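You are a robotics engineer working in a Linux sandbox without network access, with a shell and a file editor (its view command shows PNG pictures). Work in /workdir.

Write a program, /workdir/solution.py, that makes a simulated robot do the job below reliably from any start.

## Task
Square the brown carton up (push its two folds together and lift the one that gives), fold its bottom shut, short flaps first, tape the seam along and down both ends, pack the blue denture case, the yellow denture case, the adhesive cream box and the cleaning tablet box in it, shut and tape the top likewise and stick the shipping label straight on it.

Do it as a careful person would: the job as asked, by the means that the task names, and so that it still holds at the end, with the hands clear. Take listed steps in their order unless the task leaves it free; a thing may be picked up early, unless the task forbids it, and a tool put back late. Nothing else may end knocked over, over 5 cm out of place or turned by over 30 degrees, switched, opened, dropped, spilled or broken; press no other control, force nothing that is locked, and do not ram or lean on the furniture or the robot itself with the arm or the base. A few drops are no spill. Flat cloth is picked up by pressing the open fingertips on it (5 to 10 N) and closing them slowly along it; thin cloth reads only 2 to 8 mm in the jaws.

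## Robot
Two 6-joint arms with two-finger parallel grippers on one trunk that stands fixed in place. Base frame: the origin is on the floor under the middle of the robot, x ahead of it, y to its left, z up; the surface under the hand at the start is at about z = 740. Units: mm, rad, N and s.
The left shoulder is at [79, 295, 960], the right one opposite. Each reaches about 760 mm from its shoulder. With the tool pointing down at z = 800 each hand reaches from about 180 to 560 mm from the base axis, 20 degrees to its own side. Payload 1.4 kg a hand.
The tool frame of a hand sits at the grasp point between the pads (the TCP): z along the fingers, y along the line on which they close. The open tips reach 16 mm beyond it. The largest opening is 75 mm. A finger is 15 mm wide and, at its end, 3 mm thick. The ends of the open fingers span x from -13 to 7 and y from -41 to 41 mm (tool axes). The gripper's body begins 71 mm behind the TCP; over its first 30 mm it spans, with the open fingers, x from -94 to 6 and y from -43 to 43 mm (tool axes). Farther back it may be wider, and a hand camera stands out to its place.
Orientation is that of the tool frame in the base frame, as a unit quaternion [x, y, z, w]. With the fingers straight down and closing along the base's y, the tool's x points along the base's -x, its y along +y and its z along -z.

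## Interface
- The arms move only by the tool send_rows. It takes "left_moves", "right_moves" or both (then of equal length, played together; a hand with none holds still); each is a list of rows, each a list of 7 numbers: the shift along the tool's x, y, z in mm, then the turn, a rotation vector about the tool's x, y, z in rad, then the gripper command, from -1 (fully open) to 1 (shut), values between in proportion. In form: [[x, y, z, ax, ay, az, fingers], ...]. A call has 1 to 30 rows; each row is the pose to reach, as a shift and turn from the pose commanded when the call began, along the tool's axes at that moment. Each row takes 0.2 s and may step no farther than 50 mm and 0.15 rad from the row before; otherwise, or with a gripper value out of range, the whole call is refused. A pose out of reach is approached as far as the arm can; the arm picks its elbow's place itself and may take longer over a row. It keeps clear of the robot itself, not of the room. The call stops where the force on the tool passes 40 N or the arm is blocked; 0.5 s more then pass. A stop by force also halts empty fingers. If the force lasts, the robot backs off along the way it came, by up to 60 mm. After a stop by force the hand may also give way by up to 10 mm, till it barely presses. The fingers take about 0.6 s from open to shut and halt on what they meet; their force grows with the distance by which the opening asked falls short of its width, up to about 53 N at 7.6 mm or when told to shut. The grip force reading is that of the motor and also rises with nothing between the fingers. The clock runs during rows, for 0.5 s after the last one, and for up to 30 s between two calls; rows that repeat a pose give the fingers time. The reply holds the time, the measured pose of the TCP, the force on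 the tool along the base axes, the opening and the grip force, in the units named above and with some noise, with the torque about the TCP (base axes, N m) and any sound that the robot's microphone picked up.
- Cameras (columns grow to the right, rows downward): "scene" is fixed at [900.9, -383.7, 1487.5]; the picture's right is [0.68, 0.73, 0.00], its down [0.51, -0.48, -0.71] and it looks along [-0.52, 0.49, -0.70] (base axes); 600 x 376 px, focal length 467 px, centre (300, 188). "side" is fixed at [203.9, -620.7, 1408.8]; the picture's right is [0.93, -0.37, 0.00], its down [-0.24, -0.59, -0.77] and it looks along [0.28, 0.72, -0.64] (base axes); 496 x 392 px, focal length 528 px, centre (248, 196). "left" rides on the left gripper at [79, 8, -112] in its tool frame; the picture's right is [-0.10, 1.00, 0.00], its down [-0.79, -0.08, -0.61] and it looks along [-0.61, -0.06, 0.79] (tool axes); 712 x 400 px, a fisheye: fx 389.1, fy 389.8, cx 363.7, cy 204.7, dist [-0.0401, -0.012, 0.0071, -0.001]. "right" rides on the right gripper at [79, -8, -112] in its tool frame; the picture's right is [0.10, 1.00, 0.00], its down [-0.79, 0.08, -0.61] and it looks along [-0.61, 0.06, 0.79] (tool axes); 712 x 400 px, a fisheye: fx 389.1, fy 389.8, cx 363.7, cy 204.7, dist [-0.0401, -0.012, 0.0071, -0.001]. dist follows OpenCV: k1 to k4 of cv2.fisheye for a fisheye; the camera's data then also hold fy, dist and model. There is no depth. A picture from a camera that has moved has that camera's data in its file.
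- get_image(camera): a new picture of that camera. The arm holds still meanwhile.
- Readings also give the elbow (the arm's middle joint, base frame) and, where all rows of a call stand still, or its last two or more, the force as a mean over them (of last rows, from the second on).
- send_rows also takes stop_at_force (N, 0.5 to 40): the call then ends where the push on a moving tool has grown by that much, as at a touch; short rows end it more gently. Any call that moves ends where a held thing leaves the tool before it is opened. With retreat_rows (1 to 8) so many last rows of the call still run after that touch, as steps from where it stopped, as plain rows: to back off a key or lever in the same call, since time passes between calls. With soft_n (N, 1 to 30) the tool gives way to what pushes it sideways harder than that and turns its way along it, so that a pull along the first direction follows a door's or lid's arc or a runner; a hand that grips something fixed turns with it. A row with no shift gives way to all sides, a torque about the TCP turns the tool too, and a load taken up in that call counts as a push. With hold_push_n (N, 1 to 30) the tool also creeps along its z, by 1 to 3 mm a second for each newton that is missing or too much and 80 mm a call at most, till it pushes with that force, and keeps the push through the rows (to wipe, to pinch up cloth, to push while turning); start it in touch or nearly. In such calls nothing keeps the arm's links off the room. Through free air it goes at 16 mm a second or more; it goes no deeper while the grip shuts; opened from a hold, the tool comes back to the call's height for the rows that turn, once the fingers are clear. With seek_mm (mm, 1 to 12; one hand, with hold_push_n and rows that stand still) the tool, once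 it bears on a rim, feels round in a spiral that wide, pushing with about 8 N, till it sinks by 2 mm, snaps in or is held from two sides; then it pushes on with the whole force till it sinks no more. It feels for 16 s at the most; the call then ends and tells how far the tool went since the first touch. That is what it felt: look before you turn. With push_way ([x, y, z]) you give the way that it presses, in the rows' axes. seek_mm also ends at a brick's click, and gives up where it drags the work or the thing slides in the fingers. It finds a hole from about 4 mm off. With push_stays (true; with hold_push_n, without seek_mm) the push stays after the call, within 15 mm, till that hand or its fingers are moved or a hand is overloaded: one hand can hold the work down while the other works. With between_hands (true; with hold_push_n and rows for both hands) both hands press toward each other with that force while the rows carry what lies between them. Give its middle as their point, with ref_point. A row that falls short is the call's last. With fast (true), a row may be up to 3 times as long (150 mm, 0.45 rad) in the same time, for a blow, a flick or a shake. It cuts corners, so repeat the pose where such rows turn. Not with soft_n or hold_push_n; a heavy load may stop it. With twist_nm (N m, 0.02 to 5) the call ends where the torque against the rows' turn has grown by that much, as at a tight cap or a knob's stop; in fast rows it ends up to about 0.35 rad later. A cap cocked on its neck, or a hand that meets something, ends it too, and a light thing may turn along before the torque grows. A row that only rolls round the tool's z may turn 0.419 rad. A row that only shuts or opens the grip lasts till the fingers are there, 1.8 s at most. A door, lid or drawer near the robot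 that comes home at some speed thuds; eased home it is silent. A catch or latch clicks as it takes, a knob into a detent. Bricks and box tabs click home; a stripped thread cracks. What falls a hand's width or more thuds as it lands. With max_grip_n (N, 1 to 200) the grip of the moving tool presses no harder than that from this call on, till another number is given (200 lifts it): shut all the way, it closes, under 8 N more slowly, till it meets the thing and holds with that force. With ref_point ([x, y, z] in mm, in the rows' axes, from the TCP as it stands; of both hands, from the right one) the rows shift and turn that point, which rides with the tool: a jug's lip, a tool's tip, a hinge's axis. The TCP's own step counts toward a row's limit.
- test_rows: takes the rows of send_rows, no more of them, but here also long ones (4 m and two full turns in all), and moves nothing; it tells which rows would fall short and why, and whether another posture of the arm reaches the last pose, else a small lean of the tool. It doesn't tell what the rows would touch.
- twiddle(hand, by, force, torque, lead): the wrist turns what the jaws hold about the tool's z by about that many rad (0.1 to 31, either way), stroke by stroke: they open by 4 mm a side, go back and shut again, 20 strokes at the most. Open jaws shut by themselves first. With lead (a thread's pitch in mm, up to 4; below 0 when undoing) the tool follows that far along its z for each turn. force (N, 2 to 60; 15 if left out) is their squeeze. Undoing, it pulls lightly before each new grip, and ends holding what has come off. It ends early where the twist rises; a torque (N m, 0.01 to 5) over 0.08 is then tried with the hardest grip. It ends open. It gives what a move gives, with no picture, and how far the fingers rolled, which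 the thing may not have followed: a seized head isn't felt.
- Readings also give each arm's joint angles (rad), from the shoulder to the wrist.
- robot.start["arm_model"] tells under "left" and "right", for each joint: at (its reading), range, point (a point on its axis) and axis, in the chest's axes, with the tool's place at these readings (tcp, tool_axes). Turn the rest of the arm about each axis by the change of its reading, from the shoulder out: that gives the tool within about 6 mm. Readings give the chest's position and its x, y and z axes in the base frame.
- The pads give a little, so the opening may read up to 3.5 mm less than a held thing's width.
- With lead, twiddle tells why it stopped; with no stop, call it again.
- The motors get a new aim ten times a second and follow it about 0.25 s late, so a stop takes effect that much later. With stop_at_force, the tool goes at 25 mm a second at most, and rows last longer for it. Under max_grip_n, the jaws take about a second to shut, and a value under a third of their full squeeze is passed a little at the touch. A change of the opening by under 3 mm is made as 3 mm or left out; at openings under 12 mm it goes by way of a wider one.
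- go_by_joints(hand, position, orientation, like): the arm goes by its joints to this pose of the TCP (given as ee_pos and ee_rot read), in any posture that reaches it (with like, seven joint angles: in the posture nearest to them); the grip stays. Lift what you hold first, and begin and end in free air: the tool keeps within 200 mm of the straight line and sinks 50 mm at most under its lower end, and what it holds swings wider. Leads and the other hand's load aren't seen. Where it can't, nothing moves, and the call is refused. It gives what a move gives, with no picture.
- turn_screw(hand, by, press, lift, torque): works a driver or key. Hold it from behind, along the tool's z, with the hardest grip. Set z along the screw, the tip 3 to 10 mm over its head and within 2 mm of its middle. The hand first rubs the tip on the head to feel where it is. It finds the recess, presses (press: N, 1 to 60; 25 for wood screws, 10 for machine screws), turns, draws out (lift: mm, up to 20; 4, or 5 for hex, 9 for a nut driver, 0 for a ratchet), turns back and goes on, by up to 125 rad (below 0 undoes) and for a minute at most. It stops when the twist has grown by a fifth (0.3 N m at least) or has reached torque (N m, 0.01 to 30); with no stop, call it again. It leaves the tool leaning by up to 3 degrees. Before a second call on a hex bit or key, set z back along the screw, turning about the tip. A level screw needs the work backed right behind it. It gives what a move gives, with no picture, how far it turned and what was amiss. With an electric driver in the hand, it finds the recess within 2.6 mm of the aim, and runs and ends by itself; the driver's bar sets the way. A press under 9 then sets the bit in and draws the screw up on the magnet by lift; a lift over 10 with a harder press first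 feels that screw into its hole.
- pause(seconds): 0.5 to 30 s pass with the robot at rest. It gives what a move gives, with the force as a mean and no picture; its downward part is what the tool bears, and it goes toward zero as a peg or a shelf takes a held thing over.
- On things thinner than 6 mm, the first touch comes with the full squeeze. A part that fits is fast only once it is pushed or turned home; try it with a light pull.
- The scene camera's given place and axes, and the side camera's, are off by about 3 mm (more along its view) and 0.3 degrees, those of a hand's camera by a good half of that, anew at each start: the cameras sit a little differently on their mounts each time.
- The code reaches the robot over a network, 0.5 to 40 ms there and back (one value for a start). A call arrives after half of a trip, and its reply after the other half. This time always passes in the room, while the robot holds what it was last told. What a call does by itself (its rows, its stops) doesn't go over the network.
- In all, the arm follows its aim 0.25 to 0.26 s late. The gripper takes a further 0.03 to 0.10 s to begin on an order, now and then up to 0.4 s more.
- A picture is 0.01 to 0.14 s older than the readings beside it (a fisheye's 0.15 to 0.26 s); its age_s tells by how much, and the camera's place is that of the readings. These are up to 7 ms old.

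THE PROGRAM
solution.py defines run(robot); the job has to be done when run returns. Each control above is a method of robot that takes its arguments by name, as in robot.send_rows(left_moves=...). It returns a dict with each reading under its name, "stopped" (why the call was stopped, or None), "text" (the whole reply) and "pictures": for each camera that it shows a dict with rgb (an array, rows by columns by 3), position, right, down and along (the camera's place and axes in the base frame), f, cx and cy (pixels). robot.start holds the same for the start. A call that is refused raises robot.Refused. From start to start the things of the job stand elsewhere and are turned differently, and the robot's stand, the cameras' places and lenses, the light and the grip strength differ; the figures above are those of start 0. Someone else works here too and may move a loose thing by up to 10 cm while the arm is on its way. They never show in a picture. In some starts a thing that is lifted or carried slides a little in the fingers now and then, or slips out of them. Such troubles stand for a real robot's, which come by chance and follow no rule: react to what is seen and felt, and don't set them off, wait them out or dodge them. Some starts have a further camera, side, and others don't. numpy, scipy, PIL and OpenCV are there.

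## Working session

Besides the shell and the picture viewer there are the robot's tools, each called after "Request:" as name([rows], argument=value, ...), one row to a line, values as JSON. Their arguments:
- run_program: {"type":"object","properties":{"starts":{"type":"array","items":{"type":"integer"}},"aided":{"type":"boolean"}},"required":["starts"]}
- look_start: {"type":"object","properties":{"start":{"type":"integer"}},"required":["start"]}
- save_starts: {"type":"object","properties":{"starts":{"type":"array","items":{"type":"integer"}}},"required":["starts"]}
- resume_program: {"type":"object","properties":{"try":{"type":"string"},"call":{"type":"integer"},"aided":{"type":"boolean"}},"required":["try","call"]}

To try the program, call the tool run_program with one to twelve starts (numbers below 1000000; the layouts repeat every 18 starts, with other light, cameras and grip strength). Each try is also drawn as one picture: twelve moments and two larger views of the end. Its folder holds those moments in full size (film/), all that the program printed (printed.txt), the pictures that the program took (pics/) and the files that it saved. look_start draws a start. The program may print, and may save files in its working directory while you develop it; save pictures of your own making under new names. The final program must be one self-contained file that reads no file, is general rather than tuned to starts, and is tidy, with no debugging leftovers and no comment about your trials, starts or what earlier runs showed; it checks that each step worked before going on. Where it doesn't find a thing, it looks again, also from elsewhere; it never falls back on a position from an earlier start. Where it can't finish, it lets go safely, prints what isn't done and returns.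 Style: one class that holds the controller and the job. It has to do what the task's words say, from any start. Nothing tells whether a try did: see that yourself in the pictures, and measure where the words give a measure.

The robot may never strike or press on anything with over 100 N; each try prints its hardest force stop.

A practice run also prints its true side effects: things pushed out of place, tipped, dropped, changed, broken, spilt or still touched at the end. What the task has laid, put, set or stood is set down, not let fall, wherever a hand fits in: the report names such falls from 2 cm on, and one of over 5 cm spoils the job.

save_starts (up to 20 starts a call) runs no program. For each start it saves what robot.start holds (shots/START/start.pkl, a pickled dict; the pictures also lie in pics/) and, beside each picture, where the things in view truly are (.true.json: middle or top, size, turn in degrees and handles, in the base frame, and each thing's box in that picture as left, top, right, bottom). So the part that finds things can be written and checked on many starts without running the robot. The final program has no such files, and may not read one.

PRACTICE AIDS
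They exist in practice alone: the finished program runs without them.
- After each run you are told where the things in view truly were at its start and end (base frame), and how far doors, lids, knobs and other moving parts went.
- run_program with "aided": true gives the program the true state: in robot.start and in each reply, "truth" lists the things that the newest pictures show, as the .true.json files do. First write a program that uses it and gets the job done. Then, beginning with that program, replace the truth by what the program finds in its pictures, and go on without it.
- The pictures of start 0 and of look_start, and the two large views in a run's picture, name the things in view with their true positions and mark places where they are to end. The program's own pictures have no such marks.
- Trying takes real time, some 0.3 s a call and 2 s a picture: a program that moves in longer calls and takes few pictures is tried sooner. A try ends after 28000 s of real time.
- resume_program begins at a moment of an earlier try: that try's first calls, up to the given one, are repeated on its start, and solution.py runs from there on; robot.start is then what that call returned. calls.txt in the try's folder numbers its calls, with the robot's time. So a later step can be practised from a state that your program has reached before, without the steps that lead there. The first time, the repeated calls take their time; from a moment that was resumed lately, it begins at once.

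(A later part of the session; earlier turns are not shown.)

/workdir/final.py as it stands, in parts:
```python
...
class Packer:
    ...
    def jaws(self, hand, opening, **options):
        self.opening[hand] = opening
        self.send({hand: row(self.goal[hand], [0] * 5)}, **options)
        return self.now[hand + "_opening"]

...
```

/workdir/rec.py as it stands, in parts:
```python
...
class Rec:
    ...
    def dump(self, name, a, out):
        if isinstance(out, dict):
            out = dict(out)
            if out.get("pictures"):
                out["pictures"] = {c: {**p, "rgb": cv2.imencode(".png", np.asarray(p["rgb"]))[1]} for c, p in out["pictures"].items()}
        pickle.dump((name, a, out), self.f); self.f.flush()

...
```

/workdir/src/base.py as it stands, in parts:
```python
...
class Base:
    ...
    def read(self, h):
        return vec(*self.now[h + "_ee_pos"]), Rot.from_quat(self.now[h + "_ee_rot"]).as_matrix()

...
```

```bash
cd /workdir; sed -n 1621,1915p final.py
```

```text
        self.relax("left")
        self.move(left=joined(row(path, [10, 8, 6]), shifted(row(path, 6), 70 * EZ)))
        self.put_carton(carton, (80, 52, 80, 32))

    def hold_shut(self):
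        """The right hand comes down on the rims of both long flaps."""
        carton = self.at["carton"]
        path = across_seam(carton, 15, vec(11, -4, -32, -20, 0), vec(100, 72, 60, 34, 0), vec(60, 60, 56, 44, 38))
        self.make_way("right", path)
        self.travel("right", row(path, 0), 14)
        for k in range(1, 5):
            self.follow(12, right=row(path, k))
        self.relax("right")
        self.press("right", -11 * EZ, HEEL)
        self.settle("right", rounds=1)
        self.follow(12, right=row(path, -1))
        self.put_carton(carton, np.full(4, 90))

    def lift_off(self):
        """The right hand leaves the seam, straight up from where it is."""
        self.relax("right")
        path = shifted(self.pose("right"), apply(self.at["carton"][1], vec(0, vec(0, 0, -4, -93), vec(4, 4, 28, 55))))
        if not (self.move(right=path) or self.move(right=row(path, -1))):
            raise RuntimeError("the right hand doesn't get off the seam")

    def fold_flaps(self):
        if self.upper[3] < 15:
            self.insist(self.fold_short_flaps, lambda: self.upper[::2].min() > 50, "the short flaps don't stay folded")
        self.station = self.taping_place()
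        self.fold_left_flap(self.roll_right_flap(self.station))

    def shut_end(self):
        """Folds the flaps in, the short ones first, and has the right hand hold them all down."""
        def folded():
            return self.upper.min() > 70 or self.upper[1::2].min() > 15 and apart(self.at["carton"], self.station) < 45

        self.insist(self.fold_flaps, folded, "the long flaps don't stay folded")
        self.hold_shut()
        self.seek("carton")
        if self.upper.min() < 70:
            raise RuntimeError("the long flaps don't shut")

    # Turning over

    def plan_tumbling(self):
        """The carton's way through a quarter turn forward, and that of the fingertips on its long walls.
        The first turn ends far enough from the left shoulder for the second to begin."""
        (place, axes), room, share = self.at["carton"], self.room("carton"), np.linspace(0, 1, 7)
        bulk, first = (vec(0, 0, -33.5), EYE, vec(98, 73, 84.5)), wrap(heading(axes[:, 1]) - 90, 180)

        def carrying(x, y, yaw):
            across = turn(EZ, first + share * (yaw - first))
            turned = across @ turn(EY, 90 * share) @ turn(EZ, -first) @ axes
            high = TABLE + abs(turned[..., 2, :]) @ bulk[2] - turned[..., 2, :] @ bulk[0] + 8 * (share % 1 > 0)
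            return vec(place[0] + share * (x - place[0]), place[1] + share * (y - place[1]), high), turned, across

        def pinching(path, off, behind, *ways):
            paths = {}
            for hand, (lean, aim, sweep) in zip(HANDS, (ways[:3], ways[3:])):
                spot = vec(-behind, SIDE[hand] * (73.5 + off), -5 * axes[2, 2])
                paths[hand] = tool_at(path[0] + apply(path[2] @ turn(EY, 90 * share), spot),
                                      path[2] @ turn(EY, aim + sweep * share) @ turn(EX, SIDE[hand] * lean))
            return paths

        def score(*way):
            path = carrying(*way[:3])
            free, held = (pinching(path, off, *way[3:]) for off in (22 - 8 * share, 0))
            arms = [self.spheres(hand, joined(row(free[hand], [0, 6]), held[hand])) for hand in HANDS]
            box = row(within(path[:2], bulk)[:2], [2, 4, 6])
            spare = least(box_room(box, bulk[2], room), self.on_bench(outline(row(box, [-1]), bulk[2], 2)) + 38, 20)
            gaps = vec(self.gaps(arms[0], room, arms[1:]).min(-1), self.gaps(arms[1], room).min(-1), spare)
            cramped = (312 - size(held["left"][0][:, -1, :2] - (60, 300))).clip(0) * axes[2, 2]
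            off = abs(vec(*way) - (380, place[1], first, 38, *(47, 0, 75) * 2))
            cost = off @ (0.07, 0.07, 0.2, 0.5, *(0.1, 0, 0.3) * 2)
            return (least(gaps, 26) / 2 + 2.5 * least(gaps, 7)).sum(-1) - cramped - cost[:, 0]

        left, right = [(30, 47), (85, 200), (28, 80)], [(30, 47), (85, 160), (68, 80)]
        way, _ = search(score, (310, 500), (-140, 260), (-20, 45), (26, 38), *left, *right, crowd=160, rounds=14)
        path = carrying(*way[:3])
        return path, lambda off: pinching(path, off, *way[3:])

    def tumble(self):
        """Pinches the carton behind its middle, so that its own weight helps to turn it."""
        path, pinching = self.plan_tumbling()

        def hands(k, off=0):
            return {hand: row(way, k) for hand, way in pinching(off).items()}

        self.travel_both(hands(0, 22), 0)
        self.follow(15, **hands(0, 12))
        self.settle(*HANDS, rounds=1)
        self.move(4, **hands(0))
        for k in range(7):
            for hand in HANDS:
                self.press(hand, -9 * SIDE[hand] * path[2][k, :, 1])
            self.follow(20, **hands(k))
            if size(self.point("left") - self.point("right")) < 130:
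                break
        self.relax(*HANDS)
        self.move(**hands([k] * 3))
        self.move(6, **{hand: shifted(pose, times(vec(0, 25), EZ)) for hand, pose in hands(k, 14).items()})
        self.maybe = [(self.at["carton"], self.shear)]
        self.put_carton(row(path[:2], -1))

    def turn_over(self):
        self.insist(self.tumble, lambda: self.at["carton"][1][2, 2] < -0.9, "the carton doesn't turn over", 6)
        self.lower, self.shear = np.full(4, 90.0), -self.shear
        self.put_carton(within(self.at["carton"], (np.zeros(3), turn(EY, 180))), np.zeros(4))

    # The tape gun

    def gun_reach(self, gun, *facings):
        """How much room the left hand has to take the gun those ways round."""
        grips = joined(*(withdrawn(within(gun, gun_grip(facing)), vec(0, 70)) for facing in facings))
        return self.gaps(self.spheres("left", grips, 55), self.room("gun"), table=TABLE - 20).min(-1)

    def take_gun(self, facing):
        def plan():
            if self.gun_reach(self.at["gun"], facing) < -18:
                raise RuntimeError("the tape gun is out of reach")
            return "left", 55, withdrawn(within(self.at["gun"], gun_grip(facing)), vec(70, 30, 0))

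        for _ in range(4):
            _, path = self.approach("gun", plan)
            self.follow(15, left=row(path, [0, 1]))
            self.move(5, left=row(path, 2))
            self.jaws("left", 0)
            high = (self.pose("left")[0] - self.goal["left"][0]) * EZ
            self.hold("left", "gun", shifted(inverse(gun_grip(facing)), high))
            out = way_out("gun", self.at["gun"])
            self.follow(18, left=shifted(row(path, 2), vec(*out, vec(4, 70) if any(out) else 70)))
            if self.grips("left"):
                return
            self.hold("left", None)
            self.move(left=row(path, 0))
            self.seek("gun")
        raise RuntimeError("the tape gun can't be taken")

    def check_gun(self, views):
        """Sees with the hand's own camera how far the gun has slid in the jaws, and with the other's how its roller
        has swung. Tells whether it sits well enough for taping."""
        def seat(slid, sunk, swung):
            return within((vec(slid, 0, sunk), turn(EY, swung)), self.seat["left"])

        def seen(name, *off):
            return shape(name, within(self.pose("left"), seat(*off)))

        if not self.grips("left"):
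            raise RuntimeError("the tape gun has left the jaws")
        own, other = ([{**view, "clear": view["clear nearby"]}] for view in views[:2])
        (slid, *_), quality = self.fit("gun", lambda *off: seen("gun", *off), (0, 0, 0), (12, 6, 12), own, [])
        slid *= quality > FAINT
        fits = (self.fit("tape", lambda swung: seen("tape", slid, 0, swung), [guess], [span], other, [])
                for guess, span in ((0, 7), (-19, 12)))
        swung = next((found[0] for found, quality in fits if quality > GLIMPSED), 0)
        if abs(swung) < 6:
            self.hold("left", "gun", seat(slid, 0, swung))
        return abs(swung) < 6

    def ready_gun(self):
        """Lays the gun where the left hand can take it the other way round, as it must for taping."""
        def score(*where):
            gun = within(self.bench, level(*where, SHAPES["gun"][1]))
            laid = spheres_at(gun, GUN_SPHERES)
            spare = least(self.gun_reach(gun, 1, -1), clearance(laid, self.room("gun")),
                          self.on_bench(spheres_at(gun, GUN_SPHERES[3:])), 15)
            aside = ((laid[0] - self.bench[0]) @ self.bench[1][:, 1]).min((-1, -2))
            return spare + aside / 10

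        if self.gun_home is None or self.gun_reach(self.at["gun"], 1) < -4:
            where, _ = search(score, (-110, 80), (150, 340), (-90, -10))
            self.take_gun(-1)
            self.gun_home = self.gun_home or self.at["gun"]
            self.lay("left", within(self.bench, level(*where, SHAPES["gun"][1])))

    def return_gun(self):
        self.take_gun(-1)
        self.lay("left", self.gun_home)
        self.seek("gun")
        if apart(self.at["gun"], self.gun_home) > 25:
            raise RuntimeError("the tape gun isn't back in its place")

    def taping_room(self, carton, swing):
        """How much room the gun and the left arm have along the seam."""
        gun, room = gun_on(carton, *np.vstack(list(SEAM.values())).T[:3], swing), self.room("carton")
        arm = self.spheres("left", within(gun, gun_grip(1)), laden=False)
        return least(self.gaps(arm, room).min(-1), clearance(spheres_at(gun, GUN_SPHERES), room))

    def taping_place(self):
        """A place for the carton, at which the left hand can draw the gun over it and the right hand can hold it.
        Once the carton is packed, the place also leaves room to fetch the label."""
        room, high = self.room("carton"), self.at["carton"][0][2]
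        grips = joined(*(within(self.at["gun"], gun_grip(facing)) for facing in (1, -1)))
        taking = all_of(self.spheres("left", grips, 55, laden=False))

        def score(x, y, yaw, swing, *peel):
            place = level(x, y, yaw, high)
            holding = across_seam(place, vec(15, 15, -15), vec(-30, 92, 14), vec(60, 50, 0), vec(58, 38, 38))
            holder = self.gaps(self.spheres("right", holding, 14), room).min(-1)
            gaps = vec(self.taping_room(place, swing) + 5, holder + 12, self.carton_room(x, y, yaw),
                       clearance(taking, [body(place, 100)])).clip(max=35)
            label = least(self.labelling_room(place, 35, *peel) - 5, 0) if peel else 0
            cramped = (425 - np.hypot(x - 60, y + 300)).clip(0) / 2 + (-45 - y).clip(0) / 3
            unusual = np.hypot(x - 390, y - 40) / 20 + abs(yaw - 28) / 5 + abs(holder_skew(place)) / 1.5 + swing
            return gaps.min(-1) + gaps.mean(-1) + label - (cramped + unusual)[:, 0]

        bounds = (300, 500), (-120, 260), (0, 45), (0, 12), *(LABEL_GRIPS if self.load else ())
        where, _ = search(score, *bounds, crowd=16 * len(bounds), rounds=14)
        return level(*where[:3], high)

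    def tape(self):
        """Draws the gun up the near end, along the seam and down the far end, and tips it there to cut.
        Tells how often the tape was heard to run on each of the three."""
        def gun(*where):
            swings = np.arange(13)
            swing = np.argmax(least(self.taping_room(self.at["carton"], swings[:, None]), 10) - swings / 2)
            return self.holding("left", gun_on(self.at["carton"], *where, swing))

        def roll(part):
            self.heard, roller = "", within(self.seat["left"], (ROLLER, EYE))[0]
            for *where, along, up in SEAM[part]:
                self.press("left", self.at["carton"][1] @ vec(along, 0, up), roller)
                self.follow(12 if along or up else 25, left=gun(*where))
                if self.behind("left") > 40 or not self.grips("left"):
                    raise RuntimeError("the tape gun doesn't go along the seam")
            return self.heard.count("rip")

        def bring():
            for _ in range(4):
                self.travel("left", gun(*SEAM["near end"][0][:3]))
                self.settle(*HANDS, rounds=1)
                views = self.look()
                if self.check_gun(views):
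                    return self.spot_carton(views[1:])
                self.lay("left", self.at["gun"])
                self.take_gun(1)
            raise RuntimeError("the tape gun droops in the jaws")

        near = top = 0
        for spare in 2, 1, 0:
            bring()
            near += roll("near end")
            reached = within(inverse(self.at["carton"]), (self.point("left", self.push["left"][1]), EYE))[0]
            shoved = np.clip(reached[0] - SEAM["near end"][-1][0], 0, 12)
            self.put_carton(within(self.at["carton"], (shoved * EX, EYE)))
            top += roll("near top")
            if top > 1 and near >= spare:
                break
            self.relax("left")
            self.move(left=gun(vec(-40, -40, -135), vec(64, 85, 85), 85))
        else:
            raise RuntimeError("the tape doesn't stick")
        self.lift_off()
        top += roll("top")
        self.move(right=across_seam(self.at["carton"], -15, vec(100, 14), vec(50, 25)))
        self.follow(12, right=across_seam(self.at["carton"], -15, 14, 3))
        self.press("right", -11 * EZ, HEEL)
        self.settle("right", rounds=1)
        self.spot_carton(self.look("right", *self.offset))
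        far = roll("far end") + roll("cut")
        self.relax("left")
        self.move(left=gun(vec(114, 150, 150), vec(12, 12, 90), 58))
        self.lift_off()
        return vec(near, top, far)

    def close_end(self):
        """Shuts and tapes the upper end; goes over it again while tape is missing and more still sticks."""
        laid = 0
        for _ in range(3):
            self.ready_gun()
            self.shut_end()
            self.take_gun(1)
            more = self.tape()
            laid += more
            self.lay("left", self.at["gun"])
            self.seek("carton")
            if self.upper.min() > 70 and all(laid >= ((2, 10, 2) if more.any() else (1, 7, 1))):
                return self.put_carton(self.at["carton"], np.full(4, 90))
        raise RuntimeError("the tape doesn't hold")

    # Packing

    def plan_taking(self, name, room, freedom, rest, *bounds):
        """The best way to pick a box up, with that freedom of the grip, and to do the rest. rest gives its room to
        spare, its liking and its paths. Gives the room to spare, the hand, its opening, its path, and rest's paths."""
        box, plans = within(self.at[name], HULLS[name][0]), []
        half, wide = box[2], min(75, 2 * box[2][1] + 14 + freedom[3])
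        for hand, facing, flip in itertools.product(HANDS, (0, 180), (0, 180)):
            def plan(along, lean, tilt, twist, *way):
                grip = tool_at(vec(along, 0, half[2] - 12 - abs(tilt) * half[1] / 90), turn(EY, lean) @ frame(-EZ, EY))
                path = within((box[0], box[1] @ turn(EZ, facing + twist) @ turn(EX, tilt)), grip)
                path = shifted(withdrawn(path, vec(60, 14, 0, 20)), times(vec(0, 0, 0, 45), EZ))
                arm = self.spheres(hand, path, wide)
                own = least(self.gaps(arm, room, table=TABLE - 5).min(-1) - 3,
                            3 * box_gap(arm, box)[:, 1:3].min((-1, -2)) - 9, 12)
```

```bash
cd /workdir; sed -n 1916,2200p final.py; cat /tmp/rp1.txt /tmp/rp2.txt
```

```text
                spare, liking, *more = rest(hand, arm, grip, flip, tilt, *way)
                cost = abs(along) / 8 + abs(lean) / 20 + abs(tilt) / 4 + abs(twist) / 6
                return own + spare + liking - cost[:, 0], least(own, spare), path, *more

            if size((box[0] - vec(60, 300 * SIDE[hand], 0))[:2]) < 760:
                rival, grips = max([-10] + [other[0] for other in plans]), [(-most, most) for most in freedom]
                way, best = search(lambda *way: plan(*way)[0], *grips, *bounds, crowd=64, rounds=16, rival=rival)
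                _, (spare,), *paths = plan(*way[:, None, None])
                plans.append((best, spare, hand, wide, *((places[0], axes[0]) for places, axes in map(rows, paths))))
        if not plans:
            raise RuntimeError(f"the {name} is out of reach")
        return max(plans, key=lambda plan: plan[0])[1:]

    def setting_room(self, hand, name, grip, laid, boxes):
        """The room to spare for a box that goes along a path, and for the hand that holds it."""
        arm = self.spheres(hand, within(laid, grip), GOODS[name][1] + 8)
        return least(3 * self.gaps(arm, boxes, table=TABLE - 5).min(-1) - 3,
                     clearance(outline(laid, GOODS[name] / 2, 2), boxes) + 4, 12)

    def plan_packing(self, name):
        carton, (*slot, yaw, play), half, out = self.at["carton"], SLOTS[name], GOODS[name] / 2, np.linspace(0, 1, 6)
        boxes = self.room(name, "carton") + walls(carton)

        def rest(hand, _arm, grip, flip, _slant, tilt, pitch, slide, *entry):
            axes = turn(EZ, yaw + flip) @ spin(vec(tilt * (1 - out / 2), pitch, 0))
            low = np.maximum(apply(np.abs(axes), half)[..., 2] + 2, half[2] + (16 if slot[2] < -40 else 8))
            places = times(1 - out, vec(*slot) + times(slide, turn(EZ, yaw)[:, 0])) + times(out, vec(*entry, 135))
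            laid = within(carton, (places + times(low, EZ), axes))
            return self.setting_room(hand, name, grip, laid, boxes), 0, within(laid, grip), laid

        bounds = (-27, 27), (-10, 10), (-play, play), (-50, 50), (-30, 30)
        return self.plan_taking(name, self.room(name), NEAT_GRIP, rest, *bounds)

    def plan_fetching(self, name):
        """A way to set a box down where a hand can take it from straight above."""
        room, half = self.room(name), GOODS[name] / 2

        def rest(hand, _arm, grip, flip, tilt, u, v, yaw):
            places = within(self.bench, (vec(u, v, vec(2, 60)), EYE))[0]
            laid = resting(places, turn(EZ, yaw + flip) @ turn(EX, tilt / 2), half)
            above = laid[0][:, :1], leaning(0, 0, yaw + vec(0, 180))
            ease = np.max([self.gaps(self.spheres(either, above, 75), room, table=0) for either in HANDS], (0, 2))
            spare = least(self.setting_room(hand, name, grip, laid, [grown(box, 12) for box in room]),
                          self.on_bench(outline(laid, half, 2)))
            return spare, least(ease, 25), within(laid, grip), laid

        return self.plan_taking(name, room, LOOSE_GRIP, rest, (-120, 150), (-340, 300), (-110, 110))

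    def packing_place(self, name):
        """A place for the open carton that leaves a hand room to take that box, and lets it reach in."""
        *slot, twist, _ = SLOTS[name]

        def rest(hand, arm, grip, flip, _tilt, x, y, yaw):
            place, axes = level(x, y, yaw, self.at["carton"][0][2]), turn(EZ, twist + flip)
            laid = within(place, (slot + times(vec(30, 165), EZ), axes @ turn(EX, np.clip(slot @ axes[:, 1], -22, 22))))
            reach = self.spheres(hand, within(laid, (grip[0], frame(-EZ, EY))))[2].min(-1).clip(-20, 10)
            spare = least(self.carton_room(x, y, yaw), clearance(arm, [grown(body(place, 118), vec(0, 18, 12))]), 20)
            cost = np.hypot(x - 340, y - 50) / 15 + abs(yaw - 39) / 4 + apart(place, self.at["carton"]) / 15
            return spare, reach - 10 - cost[:, 0], place

        bounds = (290, 480), (-160, 300), (10, 70)
        return row(self.plan_taking(name, self.room(name, "carton"), LOOSE_GRIP, rest, *bounds)[-1], 0)

    def plan_box(self, name, needed):
        """The way into the carton if it has the needed room, else perhaps one to a better place; and which of them
        it is. The carton is moved first where that helps."""
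        spare, *plan = self.plan_packing(name)
        if spare < 5:
            self.bring_carton(self.packing_place(name))
            self.open_wide()
            spare, *plan = self.plan_packing(name)
        if spare < needed:
            easier, *other = self.plan_fetching(name)
            if easier > max(spare + 2, -16):
                return *other, False
        if spare < -12:
            raise RuntimeError(f"there is no room to take the {name}")
        return *plan, True

    def carry(self, name, needed):
        """Takes a box into the carton, or to a better place. Tells whether it was let go in the carton."""
        hand, taking, setting, laid, packing = self.approach(name, lambda: self.plan_box(name, needed))
        upper = np.arange(len(setting[0]) // 2, len(setting[0]))
        self.make_way(hand, row(setting, [-1, 0]))
        self.follow(20, **{hand: withdrawn(row(taking, 2), vec(55, 22))})
        self.move(5, **{hand: row(taking, 2)})
        for near in 0, 5, 8:
            self.settle(hand, rounds=int(self.behind(hand) > near))
        if self.behind(hand) > 12 or not GOODS[name][2] - 6 < self.jaws(hand, 0, max_grip_n=12) < GOODS[name][1] + 12:
            self.jaws(hand, 75, max_grip_n=200)
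            self.move(**{hand: row(taking, 0)})
            return False
        self.hold(hand, name, within(inverse(row(setting, 0)), row(laid, 0)))
        self.move(8, **{hand: row(taking, 3)})
        if self.grips(hand):
            self.travel(hand, row(setting, -1))
        arrived = self.grips(hand)
        if arrived:
            self.settle(hand, rounds=1)
            down = self.follow(30, **{hand: row(setting, upper[::-1])}) and self.move(9, **{hand: row(setting, 0)})
            if not down or self.behind(hand) > 22 - 2 * needed:
                self.move(12, **{hand: row(setting, upper)})
                raise RuntimeError(f"the {name} doesn't go down")
            self.settle(hand, rounds=int(3 < self.behind(hand) < 14))
            self.at[name] = level(*placing(row(laid, 0)), TABLE + SHAPES[name][1])
            self.jaws(hand, GOODS[name][1] + (8 if packing else 16))
            self.move(12, **{hand: setting})
        self.hold(hand, None)
        self.jaws(hand, GOODS[name][1] + 16, max_grip_n=200)
        return arrived and packing

    def spot_inside(self, name, views):
        """Where a box best shows in the carton, in the carton's axes, and how well."""
        x, y, under, yaw, _ = SLOTS[name]

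        def pose(*place):
            return level(*place, under + SHAPES[name][1])

        def model(*place):
            return shape(name, within(self.at["carton"], pose(*place)))

        place, quality = self.fit(name, model, (x, y, yaw), (45, 35, 40), views, walls(self.at["carton"]))
        return pose(*place), quality

    def pack(self):
        """The easiest of the three lower boxes goes in first; the last box lies on them."""
        self.open_wide()
        demands = {name: [-12, -12, -6, -3, 0, 3] for name in GOODS}
        while waiting := [name for name in GOODS if name not in self.load]:
            name = waiting[0] if len(waiting) < 3 else max(waiting[:-1], key=lambda name: self.plan_packing(name)[0])
            if not demands[name]:
                raise RuntimeError(f"the {name} can't be taken")
            packed = self.carry(name, demands[name].pop())
            pose, quality = self.spot_inside(name, self.seek("carton"))
            if packed or quality > SEEN:
                self.load[name], self.things[name] = pose, []
            else:
                self.seek(name)

    # The label

    def labelling_room(self, carton, steep, low, yaw, side):
        """How much room the right hand has to peel the label off and lay it on the carton, less the grip's cost."""
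        room = self.room("label", "carton")
        taking = self.spheres("right", peeling(self.at["label"], low, yaw, side), 24)
        laying = self.spheres("right", sticking(carton, steep, yaw, side))
        spare = least(self.gaps(taking, room + [grown(body(carton, 50), 2)]).min(-1),
                      self.gaps(laying, room).min(-1), 20)
        return spare - (low / 5 + abs(steep - 35) / 5 + abs(yaw) / 6)[:, 0]

    def plan_labelling(self):
        """The right hand's ways to take the label by its free end and to lay it on the carton."""
        carton = self.at["carton"]
        (steep, low, *way), _ = search(lambda *grip: self.labelling_room(carton, *grip), (30, 50), *LABEL_GRIPS)
        return "right", 24, peeling(self.at["label"], low, *way), sticking(carton, steep, *way)

    def label_at(self, pose, views):
        """How far from that pose the label is shifted and turned, and how well it shows there."""
        def model(*off):
            return shape("label", within(pose, level(*off, 0)))

        return self.fit("label", model, (0, 0, 0), (20, 20, 12), views, [])

    def lay_label(self, spot):
        """The right hand peels the label off and lays it on the spot, and lets go while the left holds it down."""
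        _, path, laying = self.approach("label", self.plan_labelling)
        self.move(right=row(path, 1))
        self.settle("right")
        for _ in range(3):
            self.follow(12, right=row(path, [2, 3]))
            if self.jaws("right", 0) < 1.2:
                break
            self.jaws("right", 24)
            path = shifted(path, -7 * self.at["label"][1][:, 0])
            self.move(right=row(path, 2))
        self.move(6, right=row(path, [4, 5]))
        self.make_way("right", laying)
        self.travel("right", row(laying, 0))
        self.settle("right")
        if self.label_at(self.at["label"], self.look("left", *self.offset))[1] > SEEN:
            raise RuntimeError("the label stays on its feeder")
        self.follow(15, right=row(laying, [1, 2, 3]))
        self.load["label"], self.things["label"] = within(inverse(self.at["carton"]), spot), self.things["label"][:1]
        self.dab(spot, 48, 24)
        self.jaws("right", 10)
        self.move(5, right=row(laying, 4))
        self.move(right=withdrawn(self.goal["right"], 60))
        self.ease_off()
        dabbing = shifted(self.goal["left"], times(vec(0, -75), spot[1][:, 0]))
        self.watch("right", spot[0], self.spheres("left", dabbing))

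    def dab(self, spot, *places):
        """The left fingertips press the label on, to both sides of those places along it, and stay on the last."""
        room, still = self.room("carton"), [self.standing("right")]
        points = vec(np.repeat(places, 2), np.resize((19, -19, -19, 19), 2 * len(places)), 0)

        def touching(*lean):
            return within(spot, tool_at(points, leaning(*lean)))

        def score(*lean):
            gaps = self.gaps(self.spheres("left", touching(*lean)), room, still)
            return least(gaps.min(-1), 25) - np.hypot(*lean[:2])[:, 0] / 3

        lean, _ = search(score, (-22, 22), (-28, 28), (-180, 180), crowd=32)
        path = touching(*lean)
        self.travel("left", shifted(row(path, 0), 25 * EZ), 0)
        for k in range(len(points)):
            self.ease_off()
            self.follow(25, left=shifted(row(path, k), 15 * EZ))
            self.move(5, left=shifted(row(path, k), -EZ))
            self.press("left", -10 * EZ)
            self.settle("left", rounds=1)

    def ease_off(self):
        if self.push["left"][0].any():
            self.relax("left")
            self.move(left=shifted(self.goal["left"], 18 * EZ))

    def stick_label(self):
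        spot = within(self.at["carton"], LABEL_SPOT)
        if "label" in self.load:
            self.dab(spot, 48, 24, 0, -26, -49)
        else:
            self.lay_label(spot)
            self.dab(spot, 0, -26, -49)
        self.ease_off()
        views = self.seek("carton")
        (*_, askew), quality = self.label_at(within(self.at["carton"], self.load["label"]), views)
        if quality < GLIMPSED or abs(askew) > 6:
            raise RuntimeError("the label isn't straight on the carton")

    # The job

    def let_go(self):
        """Puts back what the hands carry, and draws them off what they touch."""
        self.relax(*HANDS)
        for hand in sorted(HANDS, key=lambda hand: not self.held[hand]):
            with contextlib.suppress(RuntimeError, self.robot.Refused):
                self.give_way(hand, 25)
                if self.held[hand] and self.grips(hand):
                    self.lay(hand, self.at[self.held[hand]])
                self.hold(hand, None)
                self.jaws(hand, max(self.opening[hand], 25), max_grip_n=200)
                if clearance(self.standing(hand), self.room()) < 20:
                    self.move(**{hand: shifted(withdrawn(self.goal[hand], vec(30, 70)), times(vec(4, 25), EZ))})

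    def achieve(self, step):
        """Does a step of the job, after a trouble anew from what is seen. Gives the first trouble if it fails."""
        troubles = []
        while len(troubles) < 4:
            try:
                if any(self.held.values()):
                    raise RuntimeError("a hand isn't free")
                if troubles and "carton" in self.at:
                    self.spot("gun", self.seek("carton"))
                return step()
            except Exception as trouble:
                troubles.append(trouble)
                self.let_go()
        return troubles[0]

    def work(self):
        steps = {
            "finding the things": self.get_bearings,
            "squaring the carton": self.square_up,
            "laying the tape gun ready": self.ready_gun,
            "standing the carton on end": self.stand_up,
            "shutting and taping its bottom": self.close_end,
            "turning it over": self.turn_over,
            "packing it": self.pack,
            "shutting and taping its top": self.close_end,
            "sticking the label on": self.stick_label,
        }
        for k, step in enumerate(steps.values()):
            if trouble := self.achieve(step):
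                print(f"Not done, as {trouble}:", ", ".join(list(steps)[k:]))
                break
        if self.gun_home and (trouble := self.achieve(self.return_gun)):
            print(f"Not done, as {trouble}: putting the tape gun back")


def run(robot):
    Packer(robot).work()
```

```bash
cd /workdir; cat solution.py | head -60; for d in runs/10[123]*; do echo $d; cat $d/printed.txt | head -30; done; sleep 400; cat /tmp/rp1.txt /tmp/rp2.txt
```

```text
def run(robot):
    for n in 7, 200:
        r = robot.send_rows(left_moves=[[0, 0, 0, 0, 0, 0, 1]] * 5, max_grip_n=n)
        print(r["time"], r["stopped"], r["left_ee_pos"], r["left_mean force"], r["left_opening"], [l for l in r["text"].split("\n") if "hardest" in l])
runs/101_start285
fast 0 []
7 (22.1, 5.0) 21.8 51.9 4.899999999999977
7 (22.1, 7.1) 21.8 51.6 4.900000000000091
7 0 []
12 (21.8, 12.1) 21.8 51.9 4.899999999999864
12 (22.1, 15.0) 21.8 52.0 4.900000000000091
12 0 []
runs/102_start285
stopped in row 1 (left hand): the force on the tool passed its limit at 94 N (the readings are from after the stop); the commanded pose is now the measured one [305.5, 373.4, 770.4] [-2.93, 0.8, 12.23]
 [1.67, 1.25, 0.25]
 [1.22, 0.85, 0.26]
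 [0.82, 0.37, 0.98]
 [1.04, 1.04, 1.69]
 [1.09, 0.38, 1.81]
 [0.04, 0.26, -0.28]
 [-0.37, -0.16, -0.17]
 [-0.37, -0.17, -0.15]
 [-0.14, -0.22, 0.02]
 [0.0, -0.24, -0.1]
runs/103_start285
513.9 None [300.9, 370.9, 769.0] [-0.43, 0.1, 1.83] 22.1 []
515.5 None [300.9, 370.9, 769.0] [-0.79, -0.27, 1.43] 21.8 []
100_start270 same 1062 calls, worst 3e-07 left 0
100_start273 same 1060 calls, worst 1e-06 left 0
100_start282 DIFFERS (924, 'send_rows', 'right_moves', 99) ['achieve:2171', 'stick_label:2139', 'lay_label:2101', 'move:782', 'send:762', 'call:699', 'f:24']
100_start271 same 1159 calls, worst 7e-07 left 0
100_start274 DIFFERS (449, 'send_rows', 'left_moves', 99) ['achieve:2171', 'turn_over:1726', 'insist:1255', 'tumble:1712', 'move:782', 'send:762', 'call:699', 'f:24']
100_start279 same 1143 calls, worst 3e-07 left 0
```

```bash
cd /workdir; sed -n '2101p;1712p' final.py; python3 - <<'P'
import ast
def fns(p):
    t=ast.parse(open(p).read()); d={}
    for n in t.body:
        if isinstance(n,ast.ClassDef):
            for m in n.body:
                if isinstance(m,ast.FunctionDef): d[m.name]=ast.dump(m)
        elif isinstance(n,ast.FunctionDef): d[n.name]=ast.dump(n)
        elif isinstance(n,ast.Assign): d[ast.unparse(n.targets[0])]=ast.dump(n)
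    return d
a,b=fns('src/final_100.py'),fns('final.py')
print([k for k in b if a.get(k)!=b[k]], [k for k in a if k not in b])
P
```

```text
        self.move(4, **hands(0))
        self.move(5, right=row(laying, 4))
['joined', 'jacobian', 'sag', 'arm_error', 'box_gap', 'TUBE', 'hinge', 'flap_grip', 'across_seam', 'gun_on', '(NEAT_GRIP, LOOSE_GRIP)', 'walls', 'strides', 'outline', 'panels', 'COLOURS', 'FINGER_PROFILE', 'FINGER_RIM', 'likeness', 'matches', 'crossing', '__init__', 'resume', 'command', 'send', 'spaced', 'correct', 'spheres', 'put_carton', 'travel', 'travel_both', 'make_way', 'lens', 'view', 'balance', 'hiding', 'sight', 'find', 'fit', 'find_bench', 'watch', 'survey', 'calibrate', 'spot', 'spot_carton', 'approach', 'plan_squaring', 'square', 'plan_hoisting', 'hoist', 'set_carton', 'spread_long_flaps', 'fold_short_flaps', 'roll_right_flap', 'fold_left_flap', 'fold_flaps', 'plan_tumbling', 'take_gun', 'check_gun', 'ready_gun', 'taping_room', 'tape', 'plan_taking', 'plan_packing', 'plan_fetching', 'packing_place', 'plan_box', 'carry', 'spot_inside', 'labelling_room', 'label_at', 'lay_label', 'dab', 'achieve'] ['LOOSE_GRIP', 'fold_long_flaps']
```

```bash
cd /workdir; python3 - <<'P'
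import ast,difflib
def fns(p):
    t=ast.parse(open(p).read()); d={}
    for n in t.body:
        if isinstance(n,ast.ClassDef):
            for m in n.body:
                if isinstance(m,ast.FunctionDef): d[m.name]=ast.unparse(m)
        elif isinstance(n,ast.FunctionDef): d[n.name]=ast.unparse(n)
    return d
a,b=fns('src/final_100.py'),fns('final.py')
for k in 'resume send travel approach square roll_right_flap fold_left_flap fold_flaps take_gun check_gun tape plan_fetching packing_place plan_box carry lay_label achieve'.split():
    print('==',k)
    for l in difflib.unified_diff(a[k].split('\n'),b[k].split('\n'),n=0,lineterm=''):
        if l[0] in '+-' and l[:3] not in('+++','---'): print(l)
print(a['fold_long_flaps'])
P
grep -n "LOOSE_GRIP\b.*=" src/final_100.py; cat /tmp/rp1.txt /tmp/rp2.txt
```

```text
== resume
-    try:
-        self.call('go_by_joints', hand=hand, position=place.tolist(), orientation=Rotation.from_matrix(axes).as_quat().tolist())
-    except self.robot.Refused:
-        pass
+    orientation = Rotation.from_matrix(axes).as_quat()
+    with contextlib.suppress(self.robot.Refused):
+        self.call('go_by_joints', hand=hand, position=place.tolist(), orientation=orientation.tolist())
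== send
-    """Plays the paths' rows, each led by as much as friction and loads hold the arm back."""
-    commands = {}
-    for hand, path in paths.items():
-        q = motor_angles(hand, joined(self.goal[hand], path), self.error[hand])[0]
-        drags = []
-        for change in np.diff(q, axis=0):
-            self.drag[hand] = np.clip(self.drag[hand] + change / 0.2, -1, 1)
-            drags.append(self.drag[hand])
-        before = solve(hand, self.sent[hand])[0]
-        loads = (self.weight[hand], (self.push[hand][0] + self.rub[hand], self.push[hand][1]))
-        torque = sum((self.torque(hand, q, load) for load in loads))
-        lead = self.bias[hand] + (torque + 0.75 * friction(q, torque) * (drags[:1] + drags)) / STIFFNESS
-        lead += times(np.linspace(1, 0, len(q)) ** 2, before - q[0] - lead[0])
-        commands[hand], self.goal[hand] = (np.clip(q + lead, JOINT_LOW + 0.3, JOINT_HIGH - 0.3), row(path, -1))
-    poses = [chain(hand, q)[0] for hand, q in commands.items()]
-    strides = np.max([np.maximum(size(np.diff(p, axis=0)) / 45, size(spun(back(R[:-1]) @ R[1:])) / 8) for p, R in poses], 0)
-    marks = np.concatenate([k + np.arange(1, n + 1) / n for k, n in enumerate(strides.astype(int) + 1)])
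+    """Plays the paths' rows; tells whether nothing stopped them."""
+    commands = {hand: self.command(hand, path) for hand, path in paths.items()}
+    counts = np.max([strides(chain(hand, q)[0], 45, 8) for hand, q in commands.items()], 0).astype(int) + 1
+    marks = np.concatenate([k + np.arange(1, n + 1) / n for k, n in enumerate(counts)])
-            moves[hand + '_moves'] = np.c_[place, rad(spun(axes)), np.full(len(part), 1 - self.opening[hand] / 37.5)].tolist()
+            fingers = np.full(len(part), 1 - self.opening[hand] / 37.5)
+            moves[hand + '_moves'] = np.c_[place, rad(spun(axes)), fingers].tolist()
-            return let_go and self.send({hand: row(path, slice(reached, None)) for hand, path in paths.items()}, **options)
+            rest = {hand: row(path, slice(reached, None)) for hand, path in paths.items()}
+            return let_go and self.send(rest, **options)
== travel
-        return ((gaps - wanted) * 50 / (wanted.clip(5) + 15)).min(-1) - np.abs(vec(*bulge)).sum((-1, -2)) / 25 - run[..., -1] / 100
+        cost = np.abs(vec(*bulge)).sum((-1, -2)) / 25 + run[..., -1] / 100
+        return ((gaps - wanted) * 50 / (wanted.clip(5) + 15)).min(-1) - cost
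-            bulge, best = max((bulge, best), search(score, *[(-reach, reach)] * 12, crowd=48, rounds=10), key=lambda found: found[1])
+            wider = search(score, *[(-reach, reach)] * 12, crowd=48, rounds=10)
+            bulge, best = max((bulge, best), wider, key=lambda found: found[1])
-    spent = np.cumsum(np.maximum(size(np.diff(path[0], axis=0)) / 28, size(spun(path[1][1:] @ back(path[1][:-1]))) / 6) / pace + 0.015)
+    spent = np.cumsum(strides(path, 28, 6) / pace + 0.015)
== approach
-    """Brings a hand to the start of a plan for a loose thing, anew if that has moved. Gives the plan with its path set by a last look."""
+    """Brings a hand to the start of a plan for a loose thing, anew if that has moved.
+        Gives the plan, with its path set by a last look."""
== square
-        self.travel_both({hand: at_fold(flat, hand, along, leans[hand], lie()[3], out=25, up=50) for hand in HANDS}, 0)
+        above = {hand: at_fold(flat, hand, along, leans[hand], lie()[3], out=25, up=50) for hand in HANDS}
+        self.travel_both(above, 0)
-    flats = {hand: within(flat_under(*self.fit('carton', flat_panels, lie(), (12, 12, 0, 0), [view])[0]), (10 * EY, EYE)) for hand, view in zip(HANDS, views)}
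+    fits = [self.fit('carton', flat_panels, lie(), (12, 12, 0, 0), [view])[0] for view in views[:2]]
+    flats = {hand: within(flat_under(*found), (10 * EY, EYE)) for hand, found in zip(HANDS, fits)}
-    touching = {hand: tool_at(within(flats[hand], (vec(along, 180 * SIDE[hand] - 10, 0), EYE))[0], pose[1], vec(7, 3 * SIDE[hand], 16)) for hand, pose in hands(only=HANDS[:1 + (first == 2)]).items()}
+
+    def on_table(hand, axes):
+        point = within(flats[hand], (vec(along, 180 * SIDE[hand] - 10, 0), EYE))[0]
+        return tool_at(point, axes, vec(7, 3 * SIDE[hand], 16))
+    touching = {hand: on_table(hand, pose[1]) for hand, pose in hands(only=HANDS[:1 + (first == 2)]).items()}
== roll_right_flap
337:LOOSE_GRIP = (26, 62, 16, 26)
100_start270 same 1062 calls, worst 3e-07 left 0
100_start273 same 1060 calls, worst 1e-06 left 0
100_start282 DIFFERS (924, 'send_rows', 'right_moves', 99) ['achieve:2171', 'stick_label:2139', 'lay_label:2101', 'move:782', 'send:762', 'call:699', 'f:24']
100_start271 same 1159 calls, worst 7e-07 left 0
100_start274 DIFFERS (449, 'send_rows', 'left_moves', 99) ['achieve:2171', 'turn_over:1726', 'insist:1255', 'tumble:1712', 'move:782', 'send:762', 'call:699', 'f:24']
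100_start279 same 1143 calls, worst 3e-07 left 0Traceback (most recent call last):
  File "<stdin>", line 13, in <module>
KeyError: 'roll_right_flap'
```

```bash
cd /workdir; python3 - <<'P'
import ast,difflib
def fns(p):
    t=ast.parse(open(p).read()); d={}
    for n in t.body:
        if isinstance(n,ast.ClassDef):
            for m in n.body:
                if isinstance(m,ast.FunctionDef): d[m.name]=ast.unparse(m)
        elif isinstance(n,ast.FunctionDef): d[n.name]=ast.unparse(n)
    return d
a,b=fns('src/final_100.py'),fns('final.py')
b['fold_long_flaps']=b['roll_right_flap']+'\n'+b['fold_left_flap']
for k in 'fold_long_flaps fold_flaps take_gun check_gun tape plan_fetching packing_place plan_box carry lay_label dab label_at achieve'.split():
    print('==',k)
    for l in difflib.unified_diff(a[k].split('\n'),b[k].split('\n'),n=0,lineterm=''):
        if l[0] in '+-' and l[:3] not in('+++','---'): print(l)
P
```

```text
== fold_long_flaps
-def fold_long_flaps(self, target):
-    """The right hand sets the carton to the target by its right flap and rolls that over the short flaps, which the left keeps down.
-        Then the left hand folds the other flap."""
-    carton, room, (_, last, _, spread) = (self.at['carton'], self.room('carton'), self.upper)
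-    rolled, folding = (np.linspace(spread, 60, 4), np.linspace(last - 20, 97, 12))
-    yielding = np.interp(folding, (-5, 15, 35), (60, 52, 43))
+def roll_right_flap(self, target):
+    """The right hand sets the carton to the target by its right flap, and rolls that over the short flaps while
+        the left hand keeps them down. Gives its grip, which it keeps."""
+    carton, room, (_, other, _, spread) = (self.at['carton'], self.room('carton'), self.upper)
+    rolled = np.linspace(spread, 60, 4)
-        return within(target, tool_at(vec(0, across, np.full(4, 42)), turn(EX, sideways) @ turn(EY, lean) @ frame(-EZ, EX)))
+        axes = turn(EX, sideways) @ turn(EY, lean) @ frame(-EZ, EX)
+        return within(target, tool_at(vec(0, across, np.full(4, 42)), axes))
-    def pushing(along, x, y, roll, dx, dy):
-        share = np.linspace(0, 1, 12)
-        return tool_at(on_flap(target, 90, folding, along, 52), leaning(x + share * dx, y + share * dy, roll))
-
-    def first(slant, where, *span):
-        free = joined(flap_grip(carton, -90, spread, slant, where, vec(100, 52)), flap_grip(target, -90, 44, slant, where, vec(52, 115)))
-        right, left = (self.spheres('right', flap_grip(target, -90, rolled, slant, where), 4), self.spheres('left', spanning(*span), 75))
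+    def score(slant, along, *span):
+        free = joined(flap_grip(carton, -90, spread, slant, along, vec(100, 52)), flap_grip(target, -90, 44, slant, along, vec(52, 115)))
+        right = self.spheres('right', flap_grip(target, -90, rolled, slant, along), 4)
+        left = self.spheres('left', spanning(*span), 75)
-        return least(self.gaps(self.spheres('right', free, 45), room).min(-1), self.gaps(right, room, [left]).min(-1), 20, clearance(right, [body(target), flap(target, 90, -2)]) + 11, self.gaps(coming, room).min(-1), clearance(coming, [flap(target, 90, last)]) + 5, clearance(left, [flap(target, -90, rolled)]) + 5) - (abs(where / 20) + abs(span[0] + 29) / 6 + abs(span[1] / 3) + abs(span[2] / 20))[:, 0]
-
-    def second(*way):
-        left, right = (self.spheres('left', pushing(*way)), self.spheres('right', rolling(yielding), 4))
-        gaps = least(self.gaps(left, room, [right]), self.slant_gaps(left, flap(target, 90, folding.clip(last - 5))), 18)
-        return gaps.min(-1) - (abs(way[0]) / 10 + np.hypot(*way[1:3]) / 6 + np.hypot(*way[4:]) / 30)[:, 0]
-
-    def rolling(angle, out=52, place=target):
-        return flap_grip(place, -90, angle, slant, where, out)
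-    (slant, where, *span), _ = search(first, (50, 84), (-76, -35), (-37, 10), (-4, 4), (0, 40))
-    way, _ = search(second, (-70, 0), (-40, 60), (-60, 60), (-180, 180), (-30, 30), (-30, 30))
-    holding, path = (row(spanning(*span), 0), pushing(*way))
-    self.make_way('right', joined(rolling(spread, 100, carton), rolling(spread)))
-    self.travel('right', rolling(spread, 100, carton), 45)
-    self.follow(20, right=rolling(spread, 52, carton))
+        spare = least(self.gaps(self.spheres('right', free, 45), room).min(-1), self.gaps(right, room, [left]).min(-1), self.gaps(coming, room).min(-1), clearance(right, [body(target), flap(target, 90, -2)]) + 11, clearance(coming, [flap(target, 90, other)]) + 5, clearance(left, [flap(target, -90, rolled)]) + 5, 20)
+        return spare - (abs(along / 20) + abs(span[0] + 29) / 6 + abs(span[1] / 3) + abs(span[2] / 20))[:, 0]
+    way, _ = search(score, (50, 84), (-76, -35), (-37, 10), (-4, 4), (0, 40))
+    grip, holding = (way[:2], row(spanning(*way[2:]), 0))
+    taking, rolling = (flap_grip(carton, -90, spread, *grip, vec(100, 52)), flap_grip(target, -90, rolled, *grip))
+    self.make_way('right', joined(row(taking, 0), row(rolling, 0)))
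+    self.travel('right', row(taking, 0), 45)
+    self.follow(20, right=row(taking, 1))
-    self.move(10, right=joined(shifted(self.goal['right'], 3 * EZ), shifted(rolling(spread), 3 * EZ), rolling(spread)))
+    self.move(10, right=shifted(joined(self.goal['right'], row(rolling, [0, 0])), times(vec(3, 3, 0), EZ)))
-        if not self.follow(16, left=holding, right=rolling(rolled[1:])):
+        if not self.follow(16, left=holding, right=row(rolling, [1, 2, 3])):
-            self.move(right=rolling(spread))
+            self.move(right=row(rolling, 0))
-    self.put_carton(target, (80, last, 80, 60))
-    self.travel('left', shifted(row(path, 0), target[1] @ vec(0, 20, 50)), 0)
-    self.follow(30, left=shifted(row(path, 0), 15 * target[1][:, 1]))
+    self.put_carton(target, (80, other, 80, 60))
+    return grip
+def fold_left_flap(self, grip):
+    """The left hand pushes the last flap over, while the right, in that grip on its own flap, holds against it."""
+    carton, room, first = (self.at['carton'], self.room('carton'), self.upper[1])
+    folding = np.linspace(first - 20, 97, 12)
+    yielding = flap_grip(carton, -90, np.interp(folding, (-5, 15, 35), (60, 52, 43)), *grip)
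+
+    def pushing(along, x, y, roll, dx, dy):
+        share = np.linspace(0, 1, 12)
+        return tool_at(on_flap(carton, 90, folding, along, 52), leaning(x + share * dx, y + share * dy, roll))
+
+    def score(*way):
+        left, right = (self.spheres('left', pushing(*way)), self.spheres('right', yielding, 4))
+        pushed = flap(carton, 90, folding.clip(first - 5))
+        gaps = least(self.gaps(left, room, [right]), self.slant_gaps(left, pushed), 18)
+        return gaps.min(-1) - (abs(way[0]) / 10 + np.hypot(*way[1:3]) / 6 + np.hypot(*way[4:]) / 30)[:, 0]
+    way, _ = search(score, (-70, 0), (-40, 60), (-60, 60), (-180, 180), (-30, 30), (-30, 30))
+    path = pushing(*way)
+    self.travel('left', shifted(row(path, 0), carton[1] @ vec(0, 20, 50)), 0)
+    self.follow(30, left=shifted(row(path, 0), 15 * carton[1][:, 1]))
-        force = np.clip((angle - last) / 3, 0, 5.7) * flap(target, 90, angle)[1][:, 0]
+        force = np.clip((angle - first) / 3, 0, 5.7) * flap(carton, 90, angle)[1][:, 0]
-        self.move(20, left=row(path, k), right=rolling(yielding[k]))
+        self.move(20, left=row(path, k), right=row(yielding, k))
-            self.move(left=row(path, np.arange(k, -1, -1)), right=rolling(yielding[k]))
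+            self.move(left=row(path, np.arange(k, -1, -1)), right=row(yielding, k))
-    self.move(right=rolling(vec(40, 25), 115))
+    self.move(right=flap_grip(carton, -90, vec(40, 25), *grip, 115))
-    self.put_carton(target, (80, 52, 80, 32))
+    self.put_carton(carton, (80, 52, 80, 32))
== fold_flaps
-    self.fold_long_flaps(self.station)
+    self.fold_left_flap(self.roll_right_flap(self.station))
== take_gun
-        self.hold('left', 'gun', shifted(inverse(gun_grip(facing)), (self.pose('left')[0] - self.goal['left'][0]) * EZ))
+        high = (self.pose('left')[0] - self.goal['left'][0]) * EZ
+        self.hold('left', 'gun', shifted(inverse(gun_grip(facing)), high))
== check_gun
-    """Sees with the hand's own camera how far the gun has slid in the jaws, and with the other's how its roller has swung.
-        Tells whether it sits well enough for taping."""
+    """Sees with the hand's own camera how far the gun has slid in the jaws, and with the other's how its roller
+        has swung. Tells whether it sits well enough for taping."""
== tape
-        self.heard = ''
+        self.heard, roller = ('', within(self.seat['left'], (ROLLER, EYE))[0])
-            self.press('left', self.at['carton'][1] @ vec(along, 0, up), within(self.seat['left'], (ROLLER, EYE))[0])
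+            self.press('left', self.at['carton'][1] @ vec(along, 0, up), roller)
-        felt = within(inverse(self.at['carton']), (self.point('left', self.push['left'][1]), EYE))[0][0] - SEAM['near end'][-1][0]
-        self.put_carton(within(self.at['carton'], (np.clip(felt, 0, 12) * EX, EYE)))
+        reached = within(inverse(self.at['carton']), (self.point('left', self.push['left'][1]), EYE))[0]
+        shoved = np.clip(reached[0] - SEAM['near end'][-1][0], 0, 12)
+        self.put_carton(within(self.at['carton'], (shoved * EX, EYE)))
== plan_fetching
-        laid = resting(within(self.bench, (vec(u, v, vec(2, 60)), EYE))[0], turn(EZ, yaw + flip) @ turn(EX, tilt / 2), half)
-        above = np.max([self.gaps(self.spheres(either, (laid[0][:, :1], leaning(0, 0, yaw + vec(0, 180))), 75), room, table=0) for either in HANDS], (0, 2))
+        places = within(self.bench, (vec(u, v, vec(2, 60)), EYE))[0]
+        laid = resting(places, turn(EZ, yaw + flip) @ turn(EX, tilt / 2), half)
+        above = (laid[0][:, :1], leaning(0, 0, yaw + vec(0, 180)))
+        ease = np.max([self.gaps(self.spheres(either, above, 75), room, table=0) for either in HANDS], (0, 2))
-        return (spare, least(above, 25), within(laid, grip), laid)
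+        return (spare, least(ease, 25), within(laid, grip), laid)
== packing_place
-    """A place for the open carton between the arms, which leaves a hand room to take that box and lets it reach in."""
+    """A place for the open carton that leaves a hand room to take that box, and lets it reach in."""
-        return (spare, reach - 10 - (np.hypot(x - 340, y - 50) / 15 + abs(yaw - 39) / 4 + apart(place, self.at['carton']) / 15)[:, 0], place)
-    return row(self.plan_taking(name, self.room(name, 'carton'), LOOSE_GRIP, rest, (290, 480), (-160, 300), (10, 70))[-1], 0)
+        cost = np.hypot(x - 340, y - 50) / 15 + abs(yaw - 39) / 4 + apart(place, self.at['carton']) / 15
+        return (spare, reach - 10 - cost[:, 0], place)
+    bounds = ((290, 480), (-160, 300), (10, 70))
+    return row(self.plan_taking(name, self.room(name, 'carton'), LOOSE_GRIP, rest, *bounds)[-1], 0)
== plan_box
-    """The way into the carton if it has the needed room, else perhaps one to a better place; and which of them it is.
-        The carton is moved first where that helps."""
+    """The way into the carton if it has the needed room, else perhaps one to a better place; and which of them
+        it is. The carton is moved first where that helps."""
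== carry
-        if not (self.follow(30, **{hand: row(setting, upper[::-1])}) and self.move(9, **{hand: row(setting, 0)}) and (self.behind(hand) < 22 - 2 * needed)):
+        down = self.follow(30, **{hand: row(setting, upper[::-1])}) and self.move(9, **{hand: row(setting, 0)})
+        if not down or self.behind(hand) > 22 - 2 * needed:
== lay_label
-    self.watch('right', spot[0], self.spheres('left', shifted(self.goal['left'], times(vec(0, -75), spot[1][:, 0]))))
+    dabbing = shifted(self.goal['left'], times(vec(0, -75), spot[1][:, 0]))
+    self.watch('right', spot[0], self.spheres('left', dabbing))
== dab
-        return least(self.gaps(self.spheres('left', touching(*lean)), room, still).min(-1), 25) - np.hypot(*lean[:2])[:, 0] / 3
+        gaps = self.gaps(self.spheres('left', touching(*lean)), room, still)
+        return least(gaps.min(-1), 25) - np.hypot(*lean[:2])[:, 0] / 3
== label_at
-    return self.fit('label', lambda *off: shape('label', within(pose, level(*off, 0))), (0, 0, 0), (20, 20, 12), views, [])
+
+    def model(*off):
+        return shape('label', within(pose, level(*off, 0)))
+    return self.fit('label', model, (0, 0, 0), (20, 20, 12), views, [])
== achieve
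-    """Does a step of the job, after a trouble anew from what is seen; gives the first trouble if it can't be done."""
+    """Does a step of the job, after a trouble anew from what is seen. Gives the first trouble if it fails."""
```

```bash
cd /workdir; pkill -f replay.py; python3 - <<'P'
p='/workdir/f/60_gun.py'; s=open(p).read()
old='            self.jaws("left", 0)\n'
assert s.count(old)==1
s=s.replace(old,'            self.jaws("left", 0, max_grip_n=7)  # gently, as the handle is hard and the gun heavy\n            self.jaws("left", 0, max_grip_n=200)\n')
open(p,'w').write(s)
P
./final.sh; cat final.py rec.py > solution.py; cp -r f src/f_104; cp final.py src/final_104.py; cat rec.py; df -h /workdir | tail -1; du -sh runs; sleep 2; pkill -f replay.py
```

```text
  2199  13691 113403 final.py
unused __init__
never loaded __init__
rest 1940 {'_slant', '_arm'}
rest 1954 {'_arm'}
rest 1969 {'_tilt'}
longest [119, 119, 120, 120, 120, 120, 120, 120, 120, 120] 0 0


import pickle


class Rec:
    def __init__(self, robot):
        self.r, self.start, self.Refused, self.f = robot, robot.start, robot.Refused, open("rec.pkl", "wb")
        self.dump("start", {}, robot.start)

    def dump(self, name, a, out):
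        if isinstance(out, dict):
            out = dict(out)
            if out.get("pictures"):
                out["pictures"] = {c: {**p, "rgb": cv2.imencode(".png", np.asarray(p["rgb"]))[1]} for c, p in out["pictures"].items()}
        pickle.dump((name, a, out), self.f); self.f.flush()

    def __getattr__(self, name):
        def f(**a):
            try:
                out = getattr(self.r, name)(**a)
            except self.Refused as e:
                self.dump(name, a, str(e))
                raise
            self.dump(name, a, out)
            return out
        return f


def run(robot):
    Packer(Rec(robot)).work()
/dev/vda        252G   22G   60G  27% /
18G	runs
```

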